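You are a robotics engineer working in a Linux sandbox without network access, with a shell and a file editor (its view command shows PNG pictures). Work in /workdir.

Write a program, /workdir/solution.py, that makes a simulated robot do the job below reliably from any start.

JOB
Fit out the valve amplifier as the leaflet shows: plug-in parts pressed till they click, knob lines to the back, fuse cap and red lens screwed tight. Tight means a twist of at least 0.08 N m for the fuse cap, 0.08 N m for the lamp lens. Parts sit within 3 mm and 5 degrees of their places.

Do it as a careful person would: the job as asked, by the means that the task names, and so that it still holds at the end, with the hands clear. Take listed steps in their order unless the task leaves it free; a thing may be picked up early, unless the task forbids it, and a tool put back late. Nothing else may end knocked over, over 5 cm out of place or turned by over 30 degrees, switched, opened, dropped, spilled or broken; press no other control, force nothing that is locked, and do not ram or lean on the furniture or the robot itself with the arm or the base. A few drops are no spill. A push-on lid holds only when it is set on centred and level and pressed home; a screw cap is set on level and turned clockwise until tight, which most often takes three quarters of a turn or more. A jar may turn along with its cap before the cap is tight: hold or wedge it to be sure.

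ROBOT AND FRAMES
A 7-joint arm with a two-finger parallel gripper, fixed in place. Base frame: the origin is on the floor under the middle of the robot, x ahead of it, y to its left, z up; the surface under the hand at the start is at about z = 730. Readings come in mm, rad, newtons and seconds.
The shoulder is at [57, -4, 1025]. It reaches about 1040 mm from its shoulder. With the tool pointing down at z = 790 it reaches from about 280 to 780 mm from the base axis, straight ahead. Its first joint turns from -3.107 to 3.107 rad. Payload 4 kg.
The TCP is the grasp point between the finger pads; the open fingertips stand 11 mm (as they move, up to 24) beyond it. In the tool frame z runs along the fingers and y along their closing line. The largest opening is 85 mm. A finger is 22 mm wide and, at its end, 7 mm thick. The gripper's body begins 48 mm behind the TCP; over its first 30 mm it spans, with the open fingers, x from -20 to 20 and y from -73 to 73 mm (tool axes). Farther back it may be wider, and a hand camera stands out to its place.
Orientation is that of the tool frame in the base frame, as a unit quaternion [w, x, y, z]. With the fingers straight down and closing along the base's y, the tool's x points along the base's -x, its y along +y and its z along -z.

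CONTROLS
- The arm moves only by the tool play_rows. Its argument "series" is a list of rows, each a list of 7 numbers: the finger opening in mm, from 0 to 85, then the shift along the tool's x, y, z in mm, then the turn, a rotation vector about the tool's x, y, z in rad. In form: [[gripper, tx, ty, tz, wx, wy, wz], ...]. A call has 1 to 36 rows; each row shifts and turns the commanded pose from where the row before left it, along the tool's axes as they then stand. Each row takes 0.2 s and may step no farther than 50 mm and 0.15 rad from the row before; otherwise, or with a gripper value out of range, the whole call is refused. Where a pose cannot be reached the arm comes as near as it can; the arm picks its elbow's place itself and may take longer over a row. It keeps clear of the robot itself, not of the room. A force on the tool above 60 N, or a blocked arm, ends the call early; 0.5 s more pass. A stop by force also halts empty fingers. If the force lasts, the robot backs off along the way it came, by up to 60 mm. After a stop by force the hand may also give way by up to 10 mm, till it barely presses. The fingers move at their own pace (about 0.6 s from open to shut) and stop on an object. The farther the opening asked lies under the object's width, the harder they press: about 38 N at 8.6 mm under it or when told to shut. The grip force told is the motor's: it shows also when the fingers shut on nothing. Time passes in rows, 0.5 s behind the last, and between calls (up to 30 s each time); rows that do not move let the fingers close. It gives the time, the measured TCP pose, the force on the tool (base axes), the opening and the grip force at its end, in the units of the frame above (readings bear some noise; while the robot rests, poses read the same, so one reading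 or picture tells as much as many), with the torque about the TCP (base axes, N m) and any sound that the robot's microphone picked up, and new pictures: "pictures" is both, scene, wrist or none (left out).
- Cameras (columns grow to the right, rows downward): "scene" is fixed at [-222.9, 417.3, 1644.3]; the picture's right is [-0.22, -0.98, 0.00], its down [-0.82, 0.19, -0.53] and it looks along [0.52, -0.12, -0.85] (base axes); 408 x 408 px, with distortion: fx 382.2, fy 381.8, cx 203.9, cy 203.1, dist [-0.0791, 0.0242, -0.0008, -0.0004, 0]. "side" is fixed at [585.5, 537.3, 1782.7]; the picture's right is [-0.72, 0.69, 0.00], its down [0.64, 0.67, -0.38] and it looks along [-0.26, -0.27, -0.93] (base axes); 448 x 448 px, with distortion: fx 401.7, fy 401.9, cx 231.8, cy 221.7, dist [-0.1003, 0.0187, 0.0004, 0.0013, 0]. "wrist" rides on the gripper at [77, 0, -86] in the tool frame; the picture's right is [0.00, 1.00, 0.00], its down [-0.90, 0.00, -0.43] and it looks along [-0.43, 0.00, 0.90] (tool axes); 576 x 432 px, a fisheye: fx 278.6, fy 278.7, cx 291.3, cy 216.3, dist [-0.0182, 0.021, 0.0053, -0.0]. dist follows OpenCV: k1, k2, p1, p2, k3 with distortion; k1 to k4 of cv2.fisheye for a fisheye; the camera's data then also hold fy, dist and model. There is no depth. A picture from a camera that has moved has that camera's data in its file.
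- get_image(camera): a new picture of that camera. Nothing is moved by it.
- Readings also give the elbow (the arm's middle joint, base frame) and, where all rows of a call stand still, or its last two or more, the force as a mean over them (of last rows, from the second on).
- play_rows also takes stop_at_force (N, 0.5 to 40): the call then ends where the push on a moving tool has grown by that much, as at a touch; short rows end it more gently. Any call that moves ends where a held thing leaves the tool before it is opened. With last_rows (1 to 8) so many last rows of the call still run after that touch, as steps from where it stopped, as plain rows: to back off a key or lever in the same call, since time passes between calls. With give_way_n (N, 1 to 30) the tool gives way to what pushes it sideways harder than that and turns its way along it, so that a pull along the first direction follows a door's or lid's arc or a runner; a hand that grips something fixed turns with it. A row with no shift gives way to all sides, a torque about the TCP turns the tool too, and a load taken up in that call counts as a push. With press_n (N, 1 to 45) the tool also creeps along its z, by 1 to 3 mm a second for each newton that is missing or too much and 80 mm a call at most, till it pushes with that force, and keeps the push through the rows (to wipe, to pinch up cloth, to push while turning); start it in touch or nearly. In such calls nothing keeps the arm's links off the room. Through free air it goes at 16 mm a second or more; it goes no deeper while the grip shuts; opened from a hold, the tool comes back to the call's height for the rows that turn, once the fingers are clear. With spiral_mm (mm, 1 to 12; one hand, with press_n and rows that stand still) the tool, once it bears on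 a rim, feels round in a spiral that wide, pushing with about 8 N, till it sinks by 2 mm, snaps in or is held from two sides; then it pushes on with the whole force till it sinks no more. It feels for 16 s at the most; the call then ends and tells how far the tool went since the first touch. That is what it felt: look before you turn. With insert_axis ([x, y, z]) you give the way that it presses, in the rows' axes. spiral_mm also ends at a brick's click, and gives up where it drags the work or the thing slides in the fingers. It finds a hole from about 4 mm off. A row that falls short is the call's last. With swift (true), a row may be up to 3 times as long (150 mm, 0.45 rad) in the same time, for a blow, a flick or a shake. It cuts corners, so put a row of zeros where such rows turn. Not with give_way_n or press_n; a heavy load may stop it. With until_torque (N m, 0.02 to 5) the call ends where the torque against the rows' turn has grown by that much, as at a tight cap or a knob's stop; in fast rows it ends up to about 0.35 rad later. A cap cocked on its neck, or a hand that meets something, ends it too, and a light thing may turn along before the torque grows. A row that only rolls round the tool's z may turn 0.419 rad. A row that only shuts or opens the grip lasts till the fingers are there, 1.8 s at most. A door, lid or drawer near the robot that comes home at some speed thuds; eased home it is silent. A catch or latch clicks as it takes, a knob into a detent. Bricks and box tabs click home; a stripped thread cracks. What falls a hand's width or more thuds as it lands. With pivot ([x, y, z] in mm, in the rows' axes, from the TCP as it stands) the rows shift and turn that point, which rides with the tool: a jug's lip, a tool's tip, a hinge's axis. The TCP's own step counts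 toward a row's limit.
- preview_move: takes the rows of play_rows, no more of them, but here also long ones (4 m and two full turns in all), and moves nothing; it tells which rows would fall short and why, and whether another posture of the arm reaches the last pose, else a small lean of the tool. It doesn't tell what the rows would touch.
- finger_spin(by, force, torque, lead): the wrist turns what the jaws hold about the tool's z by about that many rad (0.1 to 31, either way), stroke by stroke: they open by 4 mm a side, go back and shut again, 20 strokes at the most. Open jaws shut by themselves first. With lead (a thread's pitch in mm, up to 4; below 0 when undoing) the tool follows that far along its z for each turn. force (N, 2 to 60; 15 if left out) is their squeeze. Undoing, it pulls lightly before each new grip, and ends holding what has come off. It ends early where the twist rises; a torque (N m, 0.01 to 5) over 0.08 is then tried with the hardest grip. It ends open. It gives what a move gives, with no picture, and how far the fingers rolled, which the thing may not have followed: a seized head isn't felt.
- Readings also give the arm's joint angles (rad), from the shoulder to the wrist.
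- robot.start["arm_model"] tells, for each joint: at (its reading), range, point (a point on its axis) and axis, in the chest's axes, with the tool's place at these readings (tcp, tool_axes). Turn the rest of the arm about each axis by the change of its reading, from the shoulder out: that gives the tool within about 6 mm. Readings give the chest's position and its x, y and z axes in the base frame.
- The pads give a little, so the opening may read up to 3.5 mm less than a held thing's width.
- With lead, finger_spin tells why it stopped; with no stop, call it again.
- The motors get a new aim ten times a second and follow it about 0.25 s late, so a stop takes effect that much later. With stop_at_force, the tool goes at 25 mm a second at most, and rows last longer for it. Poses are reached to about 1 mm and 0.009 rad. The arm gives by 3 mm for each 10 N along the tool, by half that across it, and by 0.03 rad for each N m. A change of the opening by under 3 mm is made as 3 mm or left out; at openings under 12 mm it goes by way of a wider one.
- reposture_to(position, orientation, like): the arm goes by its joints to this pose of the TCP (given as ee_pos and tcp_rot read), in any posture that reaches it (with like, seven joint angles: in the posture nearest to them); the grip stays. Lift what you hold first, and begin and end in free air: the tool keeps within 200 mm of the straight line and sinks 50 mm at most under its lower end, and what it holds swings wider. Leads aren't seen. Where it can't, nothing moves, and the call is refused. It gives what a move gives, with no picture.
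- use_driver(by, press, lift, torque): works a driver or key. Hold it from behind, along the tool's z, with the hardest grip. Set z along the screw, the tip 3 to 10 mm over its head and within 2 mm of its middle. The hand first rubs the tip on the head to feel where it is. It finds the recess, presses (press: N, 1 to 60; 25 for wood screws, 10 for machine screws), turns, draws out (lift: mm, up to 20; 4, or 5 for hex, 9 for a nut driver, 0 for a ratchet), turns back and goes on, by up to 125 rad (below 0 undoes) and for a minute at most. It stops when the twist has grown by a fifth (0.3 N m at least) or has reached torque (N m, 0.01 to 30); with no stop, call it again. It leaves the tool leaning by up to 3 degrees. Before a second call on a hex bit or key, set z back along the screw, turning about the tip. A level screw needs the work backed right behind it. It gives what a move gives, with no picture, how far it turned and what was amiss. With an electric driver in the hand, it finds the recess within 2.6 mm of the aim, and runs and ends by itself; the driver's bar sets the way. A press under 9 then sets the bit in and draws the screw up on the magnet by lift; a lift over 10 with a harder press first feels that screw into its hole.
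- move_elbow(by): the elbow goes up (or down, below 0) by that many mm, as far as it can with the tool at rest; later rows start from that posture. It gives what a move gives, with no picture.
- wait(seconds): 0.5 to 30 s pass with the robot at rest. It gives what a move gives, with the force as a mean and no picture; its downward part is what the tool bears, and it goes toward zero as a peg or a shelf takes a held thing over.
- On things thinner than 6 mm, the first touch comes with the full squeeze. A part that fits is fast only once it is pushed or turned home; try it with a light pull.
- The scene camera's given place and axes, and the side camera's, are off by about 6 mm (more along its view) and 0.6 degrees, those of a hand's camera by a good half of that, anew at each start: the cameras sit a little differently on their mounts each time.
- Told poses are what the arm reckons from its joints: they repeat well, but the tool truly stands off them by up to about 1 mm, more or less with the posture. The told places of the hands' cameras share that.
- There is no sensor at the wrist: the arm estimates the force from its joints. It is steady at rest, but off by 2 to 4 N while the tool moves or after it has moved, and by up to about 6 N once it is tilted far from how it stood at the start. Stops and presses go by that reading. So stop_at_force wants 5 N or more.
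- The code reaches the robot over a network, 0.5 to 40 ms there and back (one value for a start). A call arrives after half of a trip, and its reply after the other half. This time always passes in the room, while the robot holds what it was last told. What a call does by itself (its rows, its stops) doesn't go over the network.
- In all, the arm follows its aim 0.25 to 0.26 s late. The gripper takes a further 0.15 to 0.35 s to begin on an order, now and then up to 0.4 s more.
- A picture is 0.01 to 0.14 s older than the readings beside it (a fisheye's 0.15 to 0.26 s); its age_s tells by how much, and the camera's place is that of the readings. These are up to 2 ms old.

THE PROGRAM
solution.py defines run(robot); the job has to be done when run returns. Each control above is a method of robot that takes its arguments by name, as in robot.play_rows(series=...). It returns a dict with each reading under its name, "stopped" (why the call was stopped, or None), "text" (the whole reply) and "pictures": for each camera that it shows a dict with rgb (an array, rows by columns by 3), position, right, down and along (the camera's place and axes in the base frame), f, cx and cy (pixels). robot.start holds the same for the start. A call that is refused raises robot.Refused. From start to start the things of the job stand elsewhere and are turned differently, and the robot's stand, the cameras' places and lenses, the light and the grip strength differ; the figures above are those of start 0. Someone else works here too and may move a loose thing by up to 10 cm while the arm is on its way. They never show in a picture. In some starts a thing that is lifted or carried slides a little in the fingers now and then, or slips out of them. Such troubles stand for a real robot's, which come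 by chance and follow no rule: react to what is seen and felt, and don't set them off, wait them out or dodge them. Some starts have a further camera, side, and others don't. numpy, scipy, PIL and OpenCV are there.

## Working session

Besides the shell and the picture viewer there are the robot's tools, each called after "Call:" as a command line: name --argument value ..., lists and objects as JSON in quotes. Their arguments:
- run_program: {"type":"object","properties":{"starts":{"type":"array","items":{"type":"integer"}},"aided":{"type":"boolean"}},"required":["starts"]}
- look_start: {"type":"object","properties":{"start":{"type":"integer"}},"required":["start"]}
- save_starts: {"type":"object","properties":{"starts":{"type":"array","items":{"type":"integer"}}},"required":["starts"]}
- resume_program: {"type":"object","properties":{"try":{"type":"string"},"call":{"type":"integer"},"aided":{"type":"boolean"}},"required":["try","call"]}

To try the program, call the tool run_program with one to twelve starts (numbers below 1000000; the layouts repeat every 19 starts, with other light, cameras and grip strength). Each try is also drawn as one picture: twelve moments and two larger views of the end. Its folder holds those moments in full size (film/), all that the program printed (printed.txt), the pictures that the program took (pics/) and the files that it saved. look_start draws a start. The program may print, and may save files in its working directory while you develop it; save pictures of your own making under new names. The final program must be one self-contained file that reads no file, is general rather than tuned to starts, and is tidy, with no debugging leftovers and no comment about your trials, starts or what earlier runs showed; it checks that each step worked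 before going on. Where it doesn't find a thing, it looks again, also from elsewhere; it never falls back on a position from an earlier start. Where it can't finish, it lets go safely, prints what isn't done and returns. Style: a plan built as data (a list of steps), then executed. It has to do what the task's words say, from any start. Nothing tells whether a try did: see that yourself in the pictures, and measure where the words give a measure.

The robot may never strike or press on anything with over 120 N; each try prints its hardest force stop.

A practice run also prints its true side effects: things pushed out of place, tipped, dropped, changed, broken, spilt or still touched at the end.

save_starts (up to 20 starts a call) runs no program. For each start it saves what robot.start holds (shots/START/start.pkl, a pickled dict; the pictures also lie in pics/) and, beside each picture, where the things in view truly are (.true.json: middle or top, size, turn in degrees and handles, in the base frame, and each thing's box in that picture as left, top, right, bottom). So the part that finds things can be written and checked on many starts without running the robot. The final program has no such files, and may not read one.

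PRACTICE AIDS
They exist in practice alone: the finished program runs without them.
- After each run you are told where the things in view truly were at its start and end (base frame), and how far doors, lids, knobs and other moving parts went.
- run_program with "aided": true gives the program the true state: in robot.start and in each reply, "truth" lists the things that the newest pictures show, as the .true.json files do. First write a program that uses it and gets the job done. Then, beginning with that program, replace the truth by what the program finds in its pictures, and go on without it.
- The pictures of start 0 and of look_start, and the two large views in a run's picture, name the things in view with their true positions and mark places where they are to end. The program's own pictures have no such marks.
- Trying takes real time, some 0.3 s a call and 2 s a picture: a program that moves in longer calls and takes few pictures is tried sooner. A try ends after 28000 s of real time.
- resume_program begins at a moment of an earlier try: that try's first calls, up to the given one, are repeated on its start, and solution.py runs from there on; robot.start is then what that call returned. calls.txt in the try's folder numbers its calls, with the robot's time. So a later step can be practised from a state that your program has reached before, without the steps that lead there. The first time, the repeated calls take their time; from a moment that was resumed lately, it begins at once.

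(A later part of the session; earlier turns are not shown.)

Call:
run_program --starts '[3058,3040,3041,3042]'

```text
start 3058: the program ran to its end; ended at 1939 s after 848 calls; force stops 0; side effects: none; picture: runs/047_start3058/film.png
truly, at the start (base frame, mm): fuse middle [68.0, 486.0, 758.0], turned -45.0 degrees; small valve middle [332.0, 653.0, 752.0], turned -158.0 degrees; valve shield middle [559.0, 191.0, 774.0], turned -45.0 degrees; small valve middle [216.0, 360.0, 752.0], turned 112.0 degrees; valve shield middle [597.0, 152.0, 774.0], turned -45.0 degrees; small valve middle [228.0, 700.0, 754.0], turned -22.0 degrees; valve shield middle [473.0, 15.0, 756.0], turned -162.0 degrees; power valve middle [82.0, 670.0, 746.0], turned -30.0 degrees; power valve middle [159.0, 584.0, 790.0], turned -70.0 degrees; rectifier valve middle [240.0, 605.0, 799.0], turned -45.0 degrees; smoothing capacitor middle [601.0, 228.0, 760.0], turned 66.0 degrees; smoothing capacitor middle [767.0, 204.0, 759.0], turned -135.0 degrees; pilot lamp middle [281.0, 290.0, 748.0], turned -146.0 degrees; fuse cap middle [632.0, 60.0, 753.0], turned -50.0 degrees; lamp lens middle [543.0, 20.0, 757.0], turned -45.0 degrees; control knob middle [464.0, 99.0, 751.0], turned -20.0 degrees
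truly, at the end (base frame, mm): small valve middle [346.0, 414.0, 823.0], turned -178.0 degrees; valve shield middle [381.0, 378.0, 826.0], turned 102.0 degrees; small valve middle [310.0, 449.0, 823.0], turned 133.0 degrees; valve shield middle [346.0, 414.0, 826.0], turned -121.0 degrees; small valve middle [381.0, 378.0, 823.0], turned -120.0 degrees; valve shield middle [310.0, 449.0, 826.0], turned 173.0 degrees; power valve middle [423.0, 336.0, 841.0], turned 117.0 degrees; power valve middle [463.0, 296.0, 841.0], turned -172.0 degrees; rectifier valve middle [483.0, 361.0, 849.0], turned -45.0 degrees; smoothing capacitor middle [443.0, 401.0, 821.0], turned 142.0 degrees; smoothing capacitor middle [406.0, 438.0, 821.0], turned -101.0 degrees; pilot lamp middle [445.0, 216.0, 808.0], turned -17.0 degrees; fuse cap middle [489.0, 251.0, 818.0], turned -31.0 degrees; lamp lens middle [445.0, 216.0, 813.0], turned 78.0 degrees; control knob middle [408.0, 264.0, 805.0], turned -46.0 degrees; control knob middle [267.0, 405.0, 805.0], turned -45.0 degrees
Trouble with valve shield 2: the part seems to have been moved.
Trouble with fuse: the part is no longer where it was.

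start 3040: the program ran to its end; ended at 2047 s after 898 calls; force stops 0; side effects: none; picture: runs/047_start3040/film.png
truly, at the start (base frame, mm): fuse middle [68.0, 486.0, 758.0], turned -45.0 degrees; small valve middle [222.0, 307.0, 752.0], turned 103.0 degrees; valve shield middle [614.0, 277.0, 756.0], turned -85.0 degrees; small valve middle [126.0, 329.0, 749.0], turned -78.0 degrees; valve shield middle [334.0, 190.0, 756.0], turned 142.0 degrees; small valve middle [189.0, 400.0, 752.0], turned -46.0 degrees; valve shield middle [439.0, 35.0, 756.0], turned 133.0 degrees; power valve middle [334.0, 640.0, 758.0], turned -61.0 degrees; power valve middle [274.0, 491.0, 758.0], turned 109.0 degrees; rectifier valve middle [266.0, 678.0, 762.0], turned 27.0 degrees; smoothing capacitor middle [650.0, 220.0, 760.0], turned -116.0 degrees; smoothing capacitor middle [748.0, 135.0, 747.0], turned -142.0 degrees; pilot lamp middle [136.0, 377.0, 748.0], turned 11.0 degrees; fuse cap middle [590.0, 67.0, 753.0], turned -45.0 degrees; lamp lens middle [593.0, -67.0, 742.0], turned 31.0 degrees; control knob middle [464.0, 99.0, 751.0], turned -20.0 degrees
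truly, at the end (base frame, mm): small valve middle [311.0, 449.0, 823.0], turned 135.0 degrees; valve shield middle [310.0, 449.0, 826.0], turned -147.0 degrees; small valve middle [381.0, 379.0, 823.0], turned 180.0 degrees; valve shield middle [346.0, 414.0, 826.0], turned -169.0 degrees; small valve middle [345.0, 413.0, 823.0], turned 30.0 degrees; valve shield middle [381.0, 378.0, 826.0], turned -142.0 degrees; power valve middle [424.0, 335.0, 841.0], turned -63.0 degrees; power valve middle [463.0, 296.0, 841.0], turned -72.0 degrees; rectifier valve middle [483.0, 362.0, 849.0], turned -148.0 degrees; smoothing capacitor middle [443.0, 401.0, 821.0], turned -93.0 degrees; smoothing capacitor middle [407.0, 438.0, 820.0], turned -26.0 degrees; pilot lamp middle [445.0, 216.0, 808.0], turned -14.0 degrees; fuse cap middle [489.0, 251.0, 818.0], turned -29.0 degrees; lamp lens middle [445.0, 216.0, 813.0], turned 169.0 degrees; control knob middle [337.0, 335.0, 805.0], turned -44.0 degrees; control knob middle [302.0, 370.0, 805.0], turned -44.0 degrees
Trouble with power valve 2: the hand cannot get at the part.

start 3041: the program ran to its end; ended at 2020 s after 917 calls; force stops 0; side effects: none; picture: runs/047_start3041/film.png
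truly, at the start (base frame, mm): fuse middle [174.0, 521.0, 758.0], turned -45.0 degrees; small valve middle [72.0, 519.0, 740.0], turned -174.0 degrees; valve shield middle [713.0, 329.0, 756.0], turned -53.0 degrees; small valve middle [101.0, 626.0, 741.0], turned 128.0 degrees; valve shield middle [680.0, 289.0, 756.0], turned -115.0 degrees; small valve middle [312.0, 732.0, 752.0], turned 66.0 degrees; valve shield middle [742.0, -60.0, 744.0], turned -52.0 degrees; power valve middle [391.0, 712.0, 758.0], turned 93.0 degrees; power valve middle [325.0, 559.0, 790.0], turned -45.0 degrees; rectifier valve middle [346.0, 641.0, 799.0], turned -45.0 degrees; smoothing capacitor middle [651.0, 230.0, 760.0], turned 149.0 degrees; smoothing capacitor middle [814.0, 274.0, 760.0], turned -152.0 degrees; pilot lamp middle [372.0, 521.0, 748.0], turned -85.0 degrees; fuse cap middle [723.0, 98.0, 753.0], turned -57.0 degrees; lamp lens middle [643.0, 57.0, 754.0], turned -70.0 degrees; control knob middle [570.0, 135.0, 751.0], turned -20.0 degrees
truly, at the end (base frame, mm): small valve middle [452.0, 449.0, 823.0], turned 110.0 degrees; valve shield middle [416.0, 485.0, 826.0], turned 172.0 degrees; small valve middle [487.0, 414.0, 823.0], turned 130.0 degrees; valve shield middle [452.0, 449.0, 826.0], turned -135.0 degrees; small valve middle [417.0, 485.0, 823.0], turned 75.0 degrees; valve shield middle [487.0, 414.0, 826.0], turned -177.0 degrees; power valve middle [530.0, 372.0, 841.0], turned -98.0 degrees; power valve middle [569.0, 332.0, 840.0], turned 90.0 degrees; rectifier valve middle [589.0, 397.0, 849.0], turned 15.0 degrees; smoothing capacitor middle [549.0, 437.0, 820.0], turned -72.0 degrees; smoothing capacitor middle [513.0, 473.0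, 821.0], turned -114.0 degrees; fuse cap middle [595.0, 287.0, 818.0], turned -41.0 degrees; lamp lens middle [551.0, 251.0, 813.0], turned -10.0 degrees; control knob middle [408.0, 405.0, 805.0], turned -45.0 degrees; control knob middle [373.0, 441.0, 805.0], turned -45.0 degrees; control knob middle [514.0, 299.0, 805.0], turned -46.0 degrees
Trouble with small valve 2: the part does not click.
Trouble with small valve 2: the part is no longer where it was.

start 3042: the program ran to its end; ended at 2001 s after 887 calls; force stops 0; side effects: none; picture: runs/047_start3042/film.png
truly, at the start (base frame, mm): small valve middle [170.0, 372.0, 752.0], turned -104.0 degrees; valve shield middle [521.0, 96.0, 756.0], turned -110.0 degrees; small valve middle [238.0, 311.0, 752.0], turned 170.0 degrees; valve shield middle [833.0, 164.0, 756.0], turned -82.0 degrees; small valve middle [412.0, 132.0, 752.0], turned 103.0 degrees; valve shield middle [759.0, 60.0, 756.0], turned -49.0 degrees; power valve middle [301.0, 513.0, 790.0], turned -45.0 degrees; power valve middle [475.0, 576.0, 758.0], turned -127.0 degrees; rectifier valve middle [382.0, 535.0, 799.0], turned -45.0 degrees; smoothing capacitor middle [743.0, 190.0, 760.0], turned 110.0 degrees; smoothing capacitor middle [940.0, 72.0, 748.0], turned -155.0 degrees; pilot lamp middle [423.0, 580.0, 748.0], turned 3.0 degrees; fuse cap middle [766.0, -19.0, 753.0], turned -94.0 degrees; lamp lens middle [693.0, -89.0, 753.0], turned -132.0 degrees; control knob middle [605.0, 28.0, 751.0], turned -20.0 degrees; control knob middle [645.0, -11.0, 751.0], turned -85.0 degrees
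truly, at the end (base frame, mm): small valve middle [487.0, 343.0, 823.0], turned -87.0 degrees; valve shield middle [452.0, 378.0, 826.0], turned 157.0 degrees; small valve middle [452.0, 378.0, 823.0], turned -151.0 degrees; valve shield middle [523.0, 308.0, 826.0], turned -9.0 degrees; small valve middle [523.0, 307.0, 823.0], turned -135.0 degrees; valve shield middle [487.0, 343.0, 826.0], turned -108.0 degrees; power valve middle [605.0, 225.0, 841.0], turned 105.0 degrees; power valve middle [565.0, 264.0, 841.0], turned -64.0 degrees; rectifier valve middle [625.0, 291.0, 849.0], turned -90.0 degrees; smoothing capacitor middle [548.0, 367.0, 820.0], turned -47.0 degrees; smoothing capacitor middle [585.0, 330.0, 821.0], turned -59.0 degrees; pilot lamp middle [586.0, 145.0, 808.0], turned -46.0 degrees; fuse cap middle [630.0, 180.0, 818.0], turned -78.0 degrees; lamp lens middle [586.0, 145.0, 813.0], turned -3.0 degrees; control knob middle [514.0, 228.0, 805.0], turned -46.0 degrees; control knob middle [479.0, 264.0, 805.0], turned -46.0 degrees
Trouble with power valve 1: the part does not sit properly.
Trouble with valve shield 3: the part is no longer where it was.
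```

```bash
cd /workdir && export OMP_NUM_THREADS=1
python dev/verify.py v/ver047.png 047_start3058:445:216:-45 047_start3040:445:216:-45 047_start3041:551:251:-45 047_start3042:586:145:-45
```

```text
(no output)
```

View /workdir/v/ver047.png

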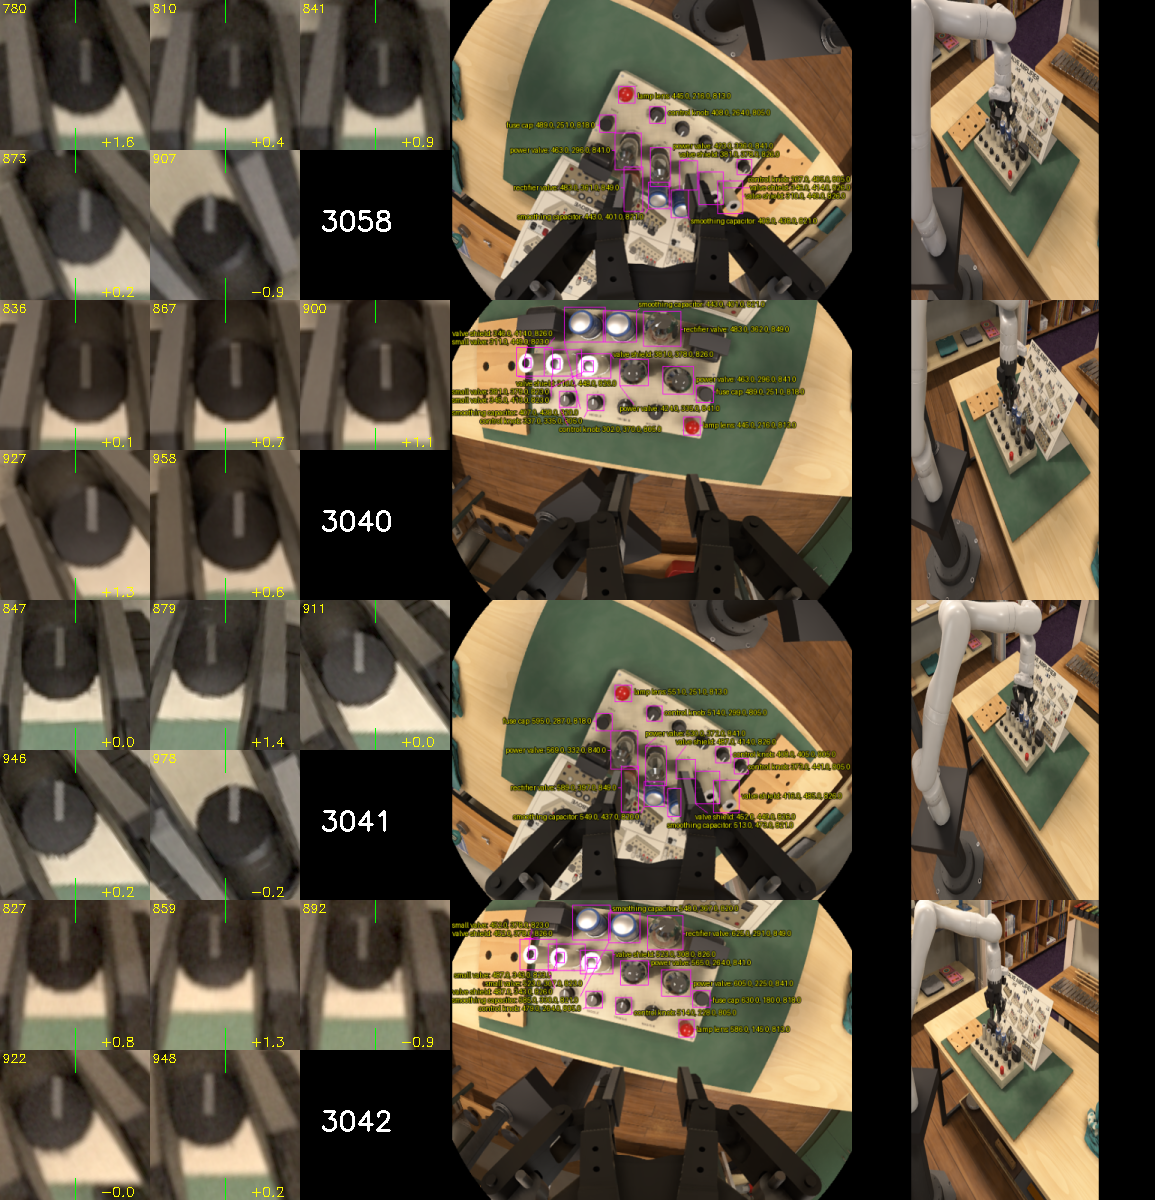

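Call:
run_program --starts '[3043,3044,3045,3046]'

```text
start 3043: the program ran to its end; ended at 1671 s after 760 calls; force stops 0; side effects: none; picture: runs/048_start3043/film.png
truly, at the start (base frame, mm): fuse middle [210.0, 486.0, 758.0], turned -45.0 degrees; small valve middle [136.0, 486.0, 752.0], turned 26.0 degrees; valve shield middle [726.0, 269.0, 756.0], turned -63.0 degrees; small valve middle [283.0, 359.0, 752.0], turned -69.0 degrees; valve shield middle [739.0, 152.0, 774.0], turned -45.0 degrees; small valve middle [417.0, 251.0, 752.0], turned -72.0 degrees; valve shield middle [759.0, -140.0, 744.0], turned -52.0 degrees; power valve middle [407.0, 683.0, 758.0], turned -88.0 degrees; power valve middle [454.0, 633.0, 758.0], turned -72.0 degrees; rectifier valve middle [382.0, 605.0, 799.0], turned -45.0 degrees; smoothing capacitor middle [763.0, 205.0, 760.0], turned -27.0 degrees; smoothing capacitor middle [880.0, 229.0, 760.0], turned -134.0 degrees; pilot lamp middle [324.0, 349.0, 748.0], turned -115.0 degrees; fuse cap middle [755.0, 65.0, 753.0], turned -66.0 degrees; lamp lens middle [684.0, 20.0, 757.0], turned -45.0 degrees; control knob middle [605.0, 99.0, 751.0], turned -20.0 degrees
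truly, at the end (base frame, mm): small valve middle [522.0, 378.0, 823.0], turned -150.0 degrees; valve shield middle [452.0, 449.0, 826.0], turned -138.0 degrees; small valve middle [452.0, 449.0, 823.0], turned 133.0 degrees; valve shield middle [487.0, 414.0, 826.0], turned -92.0 degrees; small valve middle [487.0, 414.0, 823.0], turned -122.0 degrees; valve shield middle [523.0, 379.0, 826.0], turned -8.0 degrees; power valve middle [605.0, 296.0, 841.0], turned -104.0 degrees; power valve middle [564.0, 336.0, 841.0], turned -131.0 degrees; rectifier valve middle [624.0, 362.0, 849.0], turned -60.0 degrees; smoothing capacitor middle [585.0, 401.0, 821.0], turned 91.0 degrees; smoothing capacitor middle [548.0, 438.0, 821.0], turned -85.0 degrees; fuse cap middle [630.0, 251.0, 818.0], turned -49.0 degrees; lamp lens middle [586.0, 216.0, 813.0], turned -43.0 degrees; control knob middle [479.0, 335.0, 805.0], turned -45.0 degrees; control knob middle [550.0, 264.0, 805.0], turned -44.0 degrees; control knob middle [443.0, 370.0, 805.0], turned -45.0 degrees
Trouble with capacitor 2: there is no free way.

start 3044: the program ran to its end; ended at 2219 s after 992 calls; force stops 0; side effects: none; picture: runs/048_start3044/film.png
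truly, at the start (base frame, mm): small valve middle [582.0, 570.0, 740.0], turned 91.0 degrees; valve shield middle [631.0, -50.0, 756.0], turned 2.0 degrees; small valve middle [742.0, 472.0, 752.0], turned -61.0 degrees; valve shield middle [702.0, -130.0, 756.0], turned 69.0 degrees; small valve middle [474.0, 614.0, 741.0], turned -90.0 degrees; valve shield middle [560.0, -181.0, 756.0], turned 76.0 degrees; power valve middle [575.0, 500.0, 790.0], turned -90.0 degrees; power valve middle [602.0, 354.0, 758.0], turned 9.0 degrees; rectifier valve middle [648.0, 458.0, 799.0], turned -90.0 degrees; smoothing capacitor middle [628.0, -119.0, 760.0], turned -83.0 degrees; smoothing capacitor middle [656.0, -195.0, 759.0], turned 159.0 degrees; pilot lamp middle [390.0, 409.0, 748.0], turned -108.0 degrees; fuse cap middle [515.0, -170.0, 753.0], turned -90.0 degrees; lamp lens middle [448.0, -170.0, 757.0], turned -90.0 degrees; control knob middle [448.0, -58.0, 751.0], turned -65.0 degrees; control knob middle [448.0, -114.0, 751.0], turned -130.0 degrees
truly, at the end (base frame, mm): small valve middle [587.0, 198.0, 823.0], turned -75.0 degrees; valve shield middle [587.0, 248.0, 826.0], turned -68.0 degrees; small valve middle [587.0, 248.0, 823.0], turned 164.0 degrees; valve shield middle [587.0, 298.0, 826.0], turned 180.0 degrees; small valve middle [587.0, 298.0, 823.0], turned 167.0 degrees; valve shield middle [587.0, 198.0, 826.0], turned -173.0 degrees; power valve middle [587.0, 138.0, 840.0], turned 90.0 degrees; power valve middle [587.0, 82.0, 841.0], turned -153.0 degrees; rectifier valve middle [647.0, 114.0, 849.0], turned -166.0 degrees; smoothing capacitor middle [647.0, 170.0, 820.0], turned -82.0 degrees; smoothing capacitor middle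 [647.0, 222.0, 821.0], turned -48.0 degrees; fuse cap middle [573.0, 32.0, 818.0], turned 106.0 degrees; lamp lens middle [517.0, 38.0, 813.0], turned 32.0 degrees; control knob middle [525.0, 148.0, 805.0], turned -90.0 degrees; control knob middle [525.0, 198.0, 805.0], turned -90.0 degrees; control knob middle [525.0, 248.0, 805.0], turned -90.0 degrees
Trouble with rectifier valve: the part does not sit properly.
Trouble with rectifier valve: lifting failed: stopped in row 3: the held thing left the tool; the commanded pose is now the measured one.
Trouble with power valve 2: the hand cannot get at the part.
Trouble with small valve 3: the part does not click.
Trouble with fuse: the part is no longer where it was.
Trouble with fuse: the arm stopped on its way: the held thing left the tool; the commanded pose is now the measured one.

start 3045: the program ran to its end; ended at 2261 s after 1021 calls; force stops 0; side effects: none; picture: runs/048_start3045/film.png
truly, at the start (base frame, mm): small valve middle [245.0, 330.0, 752.0], turned 176.0 degrees; valve shield middle [594.0, 156.0, 774.0], turned -45.0 degrees; small valve middle [198.0, 318.0, 753.0], turned 9.0 degrees; valve shield middle [633.0, 117.0, 774.0], turned -45.0 degrees; small valve middle [322.0, 179.0, 752.0], turned 123.0 degrees; valve shield middle [683.0, -8.0, 750.0], turned -163.0 degrees; power valve middle [159.0, 623.0, 746.0], turned 144.0 degrees; power valve middle [260.0, 654.0, 758.0], turned 41.0 degrees; rectifier valve middle [350.0, 594.0, 762.0], turned 18.0 degrees; smoothing capacitor middle [634.0, 218.0, 760.0], turned 15.0 degrees; smoothing capacitor middle [747.0, 66.0, 753.0], turned -7.0 degrees; pilot lamp middle [96.0, 531.0, 736.0], turned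 163.0 degrees; fuse cap middle [713.0, -15.0, 741.0], turned -148.0 degrees; lamp lens middle [578.0, -15.0, 757.0], turned -45.0 degrees; control knob middle [499.0, 64.0, 751.0], turned -20.0 degrees; control knob middle [539.0, 24.0, 751.0], turned -85.0 degrees
truly, at the end (base frame, mm): small valve middle [345.0, 414.0, 823.0], turned 143.0 degrees; valve shield middle [416.0, 343.0, 826.0], turned 29.0 degrees; small valve middle [381.0, 378.0, 823.0], turned -120.0 degrees; valve shield middle [381.0, 379.0, 826.0], turned -105.0 degrees; small valve middle [416.0, 343.0, 823.0], turned 0.0 degrees; valve shield middle [346.0, 414.0, 826.0], turned -99.0 degrees; power valve middle [498.0, 261.0, 840.0], turned -28.0 degrees; power valve middle [459.0, 300.0, 841.0], turned -85.0 degrees; rectifier valve middle [518.0, 326.0, 849.0], turned -14.0 degrees; smoothing capacitor middle [442.0, 403.0, 820.0], turned -100.0 degrees; smoothing capacitor middle [479.0, 366.0, 820.0], turned -33.0 degrees; fuse cap middle [524.0, 216.0, 818.0], turned -84.0 degrees; lamp lens middle [480.0, 180.0, 813.0], turned 76.0 degrees; control knob middle [302.0, 370.0, 805.0], turned -44.0 degrees; control knob middle [408.0, 264.0, 805.0], turned -45.0 degrees; control knob middle [373.0, 299.0, 805.0], turned -45.0 degrees
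Trouble with capacitor 1: the part does not go in.
Trouble with small valve 1: the part does not sit properly.
Trouble with small valve 3: the part seems to have been moved.
Trouble with small valve 3: the part is no longer where it was.
Trouble with valve shield 3: the part seems to have been moved.
Trouble with pilot lamp: the hand cannot get at the part.

start 3046: the program ran to its end; ended at 1889 s after 819 calls; force stops 0; side effects: none; picture: runs/048_start3046/film.png
truly, at the start (base frame, mm): fuse middle [174.0, 450.0, 758.0], turned -45.0 degrees; small valve middle [271.0, 358.0, 752.0], turned 127.0 degrees; valve shield middle [657.0, 207.0, 756.0], turned 139.0 degrees; small valve middle [321.0, 269.0, 752.0], turned 153.0 degrees; valve shield middle [709.0, 138.0, 756.0], turned 148.0 degrees; small valve middle [367.0, 282.0, 752.0], turned 52.0 degrees; valve shield middle [611.0, -46.0, 756.0], turned -174.0 degrees; power valve middle [425.0, 598.0, 758.0], turned 22.0 degrees; power valve middle [378.0, 648.0, 758.0], turned -18.0 degrees; rectifier valve middle [346.0, 570.0, 799.0], turned -45.0 degrees; smoothing capacitor middle [783.0, 190.0, 760.0], turned -139.0 degrees; smoothing capacitor middle [793.0, 77.0, 759.0], turned -143.0 degrees; pilot lamp middle [216.0, 346.0, 748.0], turned 161.0 degrees; fuse cap middle [726.0, 22.0, 753.0], turned 90.0 degrees; lamp lens middle [649.0, -15.0, 757.0], turned -45.0 degrees; control knob middle [570.0, 64.0, 751.0], turned -20.0 degrees
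truly, at the end (base frame, mm): small valve middle [452.0, 378.0, 823.0], turned -90.0 degrees; valve shield middle [416.0, 414.0, 826.0], turned 124.0 degrees; small valve middle [487.0, 343.0, 823.0], turned -135.0 degrees; valve shield middle [452.0, 378.0, 826.0], turned -127.0 degrees; small valve middle [416.0, 414.0, 823.0], turned 127.0 degrees; valve shield middle [487.0, 343.0, 826.0], turned -130.0 degrees; power valve middle [568.0, 260.0, 841.0], turned -163.0 degrees; power valve middle [529.0, 300.0, 841.0], turned -176.0 degrees; rectifier valve middle [588.0, 326.0, 849.0], turned -59.0 degrees; smoothing capacitor middle [512.0, 403.0, 821.0], turned -102.0 degrees; smoothing capacitor middle [549.0, 366.0, 820.0], turned -86.0 degrees; pilot lamp middle [551.0, 180.0, 808.0], turned -108.0 degrees; fuse cap middle [594.0, 216.0, 818.0], turned 106.0 degrees; lamp lens middle [551.0, 180.0, 813.0], turned -43.0 degrees; control knob middle [408.0, 335.0, 805.0], turned -44.0 degrees; control knob middle [372.0, 370.0, 805.0], turned -44.0 degrees
Trouble with power valve 2: the part does not sit properly.
Trouble with valve shield 2: the part seems to have been moved.
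```

```bash
cd /workdir && export OMP_NUM_THREADS=1 && cmp solution.py data/solution_v3.py && echo same && python dev/verify.py v/ver048.png 048_start3043:586:216:-45 048_start3044:517:38:-90 048_start3045:480:180:-45 048_start3046:551:180:-45; ls
```

```text
same
data
dev
pics
runs
shots
solution.py
src
start0
v
```

View /workdir/v/ver048.png

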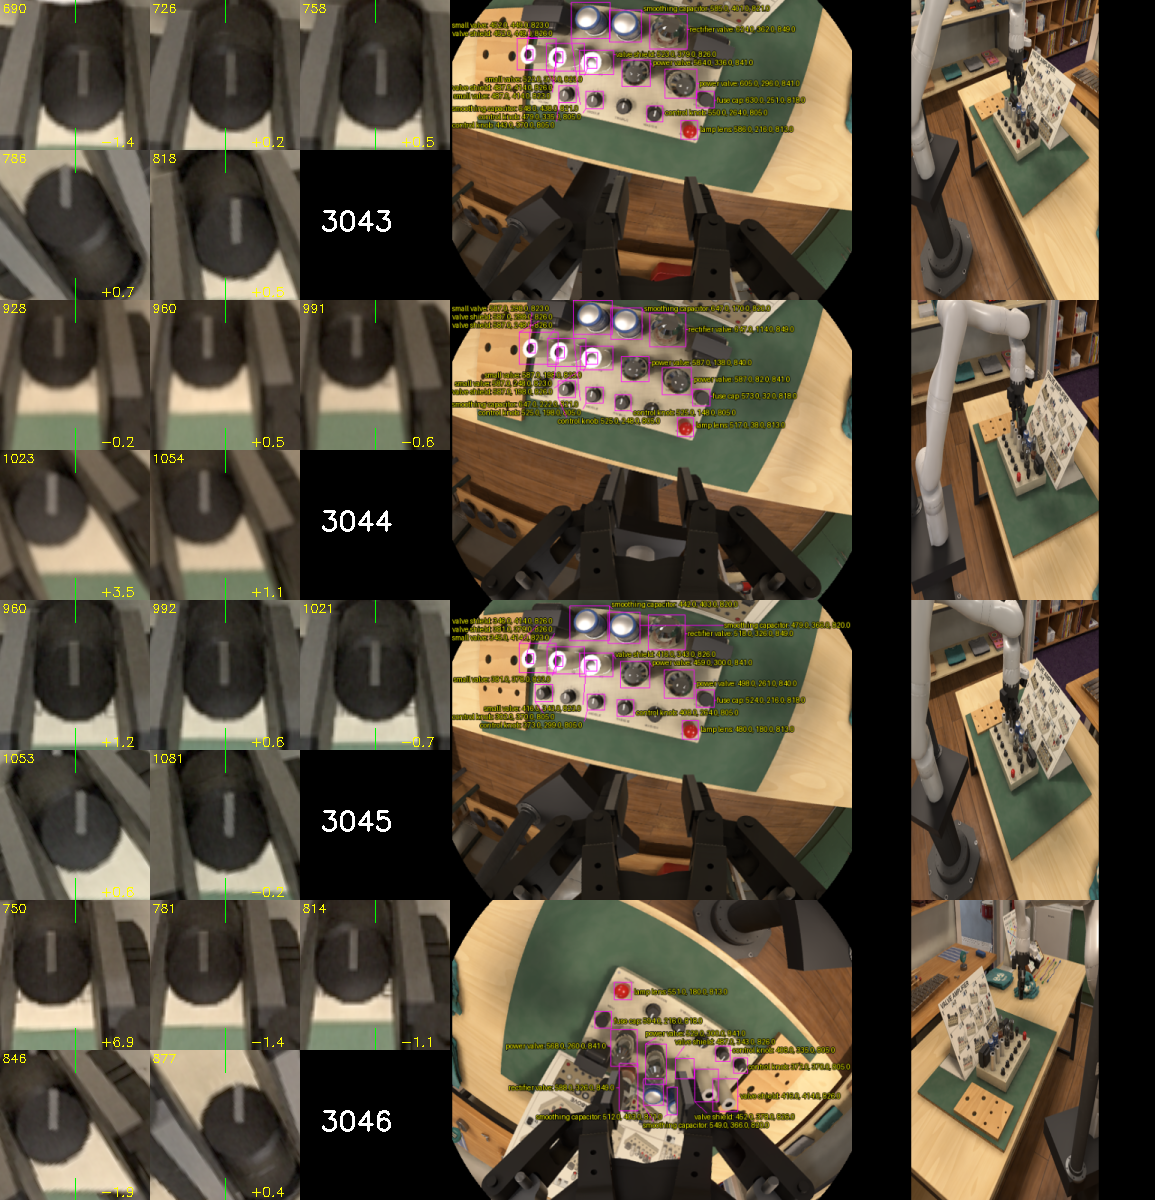

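```bash
cd /workdir && cat dev/verify.py; ls runs | tail -12
```

```text
"""usage: verify.py out.png RUNDIR:lensx:lensy:yawdeg ...  -> rectified last views of the five knobs and of the fuse holder"""
import sys,json; sys.path.insert(0,'/workdir/dev')
from lib import *
rows=[]
for arg in sys.argv[2:]:
    run,lx,ly,yaw=arg.split(':'); yaw=math.radians(float(yaw))
    o=np.array([float(lx),float(ly),0])-turn(UP*yaw)@np.array([132,-68,0.]); kit=kit_pose(o[0],o[1],yaw)
    fs=sorted(glob.glob(f'/workdir/runs/{run}/pics/*_wrist.json'),key=lambda f:int(os.path.basename(f).split('_')[0]))
    vs=[]
    for f in fs[-110:]:
        d=json.load(open(f)); d['rgb']=cv2.imread(f[:-4]+'png')[:,:,::-1]; vs.append((int(os.path.basename(f).split('_')[0]),View(d,kit,None,30)))
    def tile(v,n,c,half=17,guide=True):
        P=grid(c[0]+np.linspace(-half,half,150),c[1]-np.linspace(-half,half,150),c[2])
        t=np.ascontiguousarray((255*(sample(v.rgb,v.project(P))/255).clip(0,1)**0.7)[:,:,::-1].astype(np.uint8))
        if guide: cv2.line(t,(75,0),(75,22),(0,255,0),1); cv2.line(t,(75,128),(75,149),(0,255,0),1)
        cv2.putText(t,str(n),(2,12),0,0.4,(0,255,255),1); return t
    tiles=[]; firsts=[]
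    for s in SHAFTS:
        c=np.array([s.x,s.y,814.5])
        tcp=lambda v:(v.pose@CAMERA_MOUNT.inverse()).p
        ok=[(n,v) for n,v in vs if np.linalg.norm((tcp(v)-c)[:2])<14 and abs(tcp(v)[2]-c[2])<25]
        n,v=ok[-1]; az,st=line_direction(v,c,math.pi/2,4)
        t=tile(v,n,c); cv2.putText(t,f'{math.degrees(az)-90:+.1f}',(100,146),0,0.45,(0,255,255),1); tiles.append(t)
    film=cv2.imread(f'/workdir/runs/{run}/film.png'); end=cv2.resize(film[600:1000,690:1230],(405,300),interpolation=cv2.INTER_AREA)
    scene=cv2.resize(cv2.imread(sorted(glob.glob(f'/workdir/runs/{run}/film/*.png'))[-1]),(300,300),interpolation=cv2.INTER_AREA)
    tiles.append(np.zeros((150,150,3),np.uint8))
    row=np.hstack([np.vstack([np.hstack(tiles[:3]),np.hstack(tiles[3:6])]),end,scene]); cv2.putText(row,run[-4:],(320,230),0,0.9,(255,255,255),2); rows.append(row)
cv2.imwrite(sys.argv[1],np.vstack(rows))
045_start3039
046_start2030
046_start2031
046_start2032
047_start3040
047_start3041
047_start3042
047_start3058
048_start3043
048_start3044
048_start3045
048_start3046
```

```bash
cd /workdir && ls runs/048_start3046; cat runs/048_start3046/printed.txt | head -30; cat runs/048_start3044/printed.txt | head -30
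```

```text
calls.txt
film
film.png
pics
printed.txt
solution.py
Trouble with power valve 2: the part does not sit properly.
Trouble with valve shield 2: the part seems to have been moved.
Trouble with rectifier valve: the part does not sit properly.
Trouble with rectifier valve: lifting failed: stopped in row 3: the held thing left the tool; the commanded pose is now the measured one.
Trouble with power valve 2: the hand cannot get at the part.
Trouble with small valve 3: the part does not click.
Trouble with fuse: the part is no longer where it was.
Trouble with fuse: the arm stopped on its way: the held thing left the tool; the commanded pose is now the measured one.
```

Call:
run_program --starts '[3047,3048,3049,3050]'

```text
start 3047: the program ran to its end; ended at 1906 s after 867 calls; force stops 0; side effects: none; picture: runs/049_start3047/film.png
truly, at the start (base frame, mm): fuse middle [492.0, 295.0, 758.0], turned -90.0 degrees; small valve middle [447.0, 277.0, 753.0], turned 157.0 degrees; valve shield middle [503.0, -122.0, 756.0], turned 164.0 degrees; small valve middle [501.0, 93.0, 752.0], turned -36.0 degrees; valve shield middle [697.0, -243.0, 756.0], turned -53.0 degrees; small valve middle [780.0, 261.0, 752.0], turned -122.0 degrees; valve shield middle [622.0, -349.0, 756.0], turned -106.0 degrees; power valve middle [678.0, 420.0, 746.0], turned -108.0 degrees; power valve middle [625.0, 215.0, 790.0], turned -90.0 degrees; rectifier valve middle [698.0, 258.0, 799.0], turned -90.0 degrees; smoothing capacitor middle [758.0, -332.0, 760.0], turned 116.0 degrees; smoothing capacitor middle [597.0, -456.0, 748.0], turned 20.0 degrees; pilot lamp middle [508.0, 141.0, 748.0], turned 177.0 degrees; fuse cap middle [565.0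, -370.0, 753.0], turned -90.0 degrees; lamp lens middle [498.0, -370.0, 757.0], turned -90.0 degrees; control knob middle [498.0, -258.0, 751.0], turned -65.0 degrees
truly, at the end (base frame, mm): small valve middle [637.0, 98.0, 823.0], turned -180.0 degrees; valve shield middle [637.0, 48.0, 826.0], turned 163.0 degrees; valve shield middle [637.0, -2.0, 826.0], turned 178.0 degrees; small valve middle [637.0, -2.0, 823.0], turned 165.0 degrees; valve shield middle [637.0, 98.0, 826.0], turned 126.0 degrees; power valve middle [637.0, -62.0, 841.0], turned -50.0 degrees; power valve middle [637.0, -118.0, 841.0], turned 45.0 degrees; rectifier valve middle [696.0, -86.0, 849.0], turned -30.0 degrees; smoothing capacitor middle [697.0, -30.0, 820.0], turned -148.0 degrees; smoothing capacitor middle [697.0, 22.0, 821.0], turned 102.0 degrees; fuse cap middle [623.0, -168.0, 818.0], turned -74.0 degrees; lamp lens middle [567.0, -162.0, 813.0], turned 32.0 degrees; control knob middle [575.0, -52.0, 805.0], turned -90.0 degrees; control knob middle [575.0, -2.0, 805.0], turned -89.0 degrees; control knob middle [575.0, 48.0, 805.0], turned -90.0 degrees; control knob middle [575.0, 98.0, 805.0], turned -89.0 degrees
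Trouble with capacitor 1: the fingers did not get hold of the part.
Trouble with capacitor 1: that place is not free.
Trouble with capacitor 2: the part is no longer where it was.

start 3048: the program ran to its end; ended at 1755 s after 764 calls; force stops 0; side effects: none; picture: runs/049_start3048/film.png
truly, at the start (base frame, mm): small valve middle [280.0, 259.0, 752.0], turned -129.0 degrees; valve shield middle [762.0, 162.0, 756.0], turned 170.0 degrees; small valve middle [119.0, 373.0, 752.0], turned -143.0 degrees; valve shield middle [801.0, 119.0, 756.0], turned 160.0 degrees; small valve middle [216.0, 543.0, 740.0], turned 112.0 degrees; valve shield middle [521.0, -38.0, 756.0], turned -155.0 degrees; power valve middle [293.0, 714.0, 746.0], turned 103.0 degrees; power valve middle [403.0, 544.0, 758.0], turned -106.0 degrees; rectifier valve middle [346.0, 499.0, 799.0], turned -45.0 degrees; smoothing capacitor middle [729.0, 99.0, 760.0], turned -127.0 degrees; smoothing capacitor middle [818.0, 34.0, 759.0], turned 165.0 degrees; pilot lamp middle [215.0, 261.0, 748.0], turned -124.0 degrees; fuse cap middle [697.0, -39.0, 753.0], turned -45.0 degrees; lamp lens middle [649.0, -86.0, 757.0], turned -45.0 degrees; control knob middle [570.0, -7.0, 751.0], turned -20.0 degrees; control knob middle [610.0, -46.0, 751.0], turned -85.0 degrees
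truly, at the end (base frame, mm): small valve middle [416.0, 343.0, 823.0], turned 134.0 degrees; valve shield middle [487.0, 272.0, 826.0], turned -129.0 degrees; small valve middle [487.0, 272.0, 823.0], turned -149.0 degrees; valve shield middle [416.0, 343.0, 826.0], turned 135.0 degrees; small valve middle [452.0, 308.0, 823.0], turned 60.0 degrees; valve shield middle [452.0, 308.0, 826.0], turned -113.0 degrees; power valve middle [531.0, 229.0, 841.0], turned 4.0 degrees; power valve middle [570.0, 190.0, 841.0], turned -105.0 degrees; rectifier valve middle [589.0, 255.0, 849.0], turned -76.0 degrees; smoothing capacitor middle [549.0, 295.0, 820.0], turned -101.0 degrees; smoothing capacitor middle [513.0, 332.0, 821.0], turned -19.0 degrees; pilot lamp middle [551.0, 110.0, 808.0], turned -37.0 degrees; fuse cap middle [595.0, 145.0, 818.0], turned -27.0 degrees; lamp lens middle [551.0, 110.0, 813.0], turned 76.0 degrees; control knob middle [443.0, 229.0, 805.0], turned -44.0 degrees; control knob middle [408.0, 264.0, 805.0], turned -45.0 degrees
Trouble with small valve 2: the arm stopped on its way: the held thing left the tool; the commanded pose is now the measured one.

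start 3049: the program ran to its end; ended at 2069 s after 917 calls; force stops 0; side effects: none; picture: runs/049_start3049/film.png
truly, at the start (base frame, mm): small valve middle [202.0, 624.0, 741.0], turned -74.0 degrees; valve shield middle [685.0, 190.0, 756.0], turned 162.0 degrees; small valve middle [374.0, 305.0, 752.0], turned -85.0 degrees; valve shield middle [739.0, 152.0, 774.0], turned -45.0 degrees; small valve middle [448.0, 260.0, 752.0], turned -22.0 degrees; valve shield middle [621.0, 7.0, 756.0], turned 1.0 degrees; power valve middle [300.0, 583.0, 790.0], turned -45.0 degrees; power valve middle [360.0, 523.0, 790.0], turned -45.0 degrees; rectifier valve middle [444.0, 663.0, 762.0], turned 97.0 degrees; smoothing capacitor middle [735.0, 248.0, 760.0], turned 45.0 degrees; smoothing capacitor middle [901.0, 0.0, 748.0], turned -68.0 degrees; pilot lamp middle [162.0, 555.0, 736.0], turned -68.0 degrees; fuse cap middle [757.0, 63.0, 753.0], turned 106.0 degrees; lamp lens middle [698.0, -1.0, 754.0], turned -126.0 degrees; control knob middle [605.0, 99.0, 751.0], turned -20.0 degrees; control knob middle [645.0, 60.0, 751.0], turned -85.0 degrees
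truly, at the end (base frame, mm): small valve middle [522.0, 378.0, 823.0], turned 121.0 degrees; valve shield middle [452.0, 449.0, 826.0], turned 28.0 degrees; small valve middle [452.0, 449.0, 823.0], turned 134.0 degrees; valve shield middle [522.0, 379.0, 826.0], turned -91.0 degrees; small valve middle [487.0, 414.0, 823.0], turned -90.0 degrees; valve shield middle [487.0, 414.0, 826.0], turned -142.0 degrees; power valve middle [565.0, 336.0, 841.0], turned 75.0 degrees; power valve middle [604.0, 296.0, 840.0], turned 98.0 degrees; rectifier valve middle [624.0, 362.0, 849.0], turned -96.0 degrees; smoothing capacitor middle [585.0, 401.0, 821.0], turned -103.0 degrees; smoothing capacitor middle [548.0, 438.0, 820.0], turned 57.0 degrees; fuse cap middle [630.0, 251.0, 818.0], turned 123.0 degrees; lamp lens middle [586.0, 216.0, 813.0], turned -134.0 degrees; control knob middle [479.0, 335.0, 805.0], turned -45.0 degrees; control knob middle [514.0, 299.0, 805.0], turned -46.0 degrees; control knob middle [408.0, 405.0, 805.0], turned -43.0 degrees
Trouble with capacitor 1: the arm stopped on its way: the held thing left the tool; the commanded pose is now the measured one.
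Trouble with valve shield 1: lifting failed: stopped in row 5: the held thing left the tool; the commanded pose is now the measured one.

start 3050: the program did not end by itself; ended at 39449 s after 109449 calls; force stops 0; side effects: amp shield1 is still touched; picture: runs/049_start3050/film.png
truly, at the start (base frame, mm): fuse middle [104.0, 450.0, 758.0], turned -45.0 degrees; small valve middle [97.0, 404.0, 752.0], turned 31.0 degrees; valve shield middle [605.0, 152.0, 756.0], turned -67.0 degrees; small valve middle [308.0, 252.0, 752.0], turned -154.0 degrees; valve shield middle [662.0, 141.0, 756.0], turned -151.0 degrees; small valve middle [51.0, 453.0, 753.0], turned 13.0 degrees; valve shield middle [564.0, -68.0, 756.0], turned -70.0 degrees; power valve middle [103.0, 692.0, 746.0], turned 148.0 degrees; power valve middle [260.0, 651.0, 758.0], turned -114.0 degrees; rectifier valve middle [276.0, 570.0, 799.0], turned -45.0 degrees; smoothing capacitor middle [688.0, 200.0, 760.0], turned -95.0 degrees; smoothing capacitor middle [774.0, 187.0, 760.0], turned 169.0 degrees; pilot lamp middle [92.0, 548.0, 736.0], turned -123.0 degrees; fuse cap middle [672.0, 4.0, 741.0], turned -78.0 degrees; lamp lens middle [578.0, -15.0, 757.0], turned -45.0 degrees; control knob middle [499.0, 64.0, 751.0], turned -20.0 degrees
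truly, at the end (base frame, mm): small valve middle [345.0, 414.0, 823.0], turned 103.0 degrees; valve shield middle [381.0, 378.0, 826.0], turned -97.0 degrees; small valve middle [381.0, 379.0, 823.0], turned -173.0 degrees; valve shield middle [426.0, 341.0, 1063.0], turned -154.0 degrees; small valve middle [416.0, 343.0, 823.0], turned -149.0 degrees; valve shield middle [346.0, 414.0, 826.0], turned 155.0 degrees; power valve middle [498.0, 261.0, 841.0], turned -76.0 degrees; power valve middle [459.0, 301.0, 841.0], turned -64.0 degrees; rectifier valve middle [519.0, 327.0, 849.0], turned -45.0 degrees; smoothing capacitor middle [479.0, 366.0, 821.0], turned -97.0 degrees; smoothing capacitor middle [442.0, 403.0, 821.0], turned -4.0 degrees; pilot lamp middle [92.0, 548.0, 736.0], turned -123.0 degrees; fuse cap middle [672.0, 4.0, 741.0], turned -78.0 degrees; lamp lens middle [578.0, -15.0, 757.0], turned -45.0 degrees; control knob middle [499.0, 64.0, 751.0], turned -20.0 degrees; control knob middle [523.0, 14.0, 751.0], turned 42.0 degrees
```

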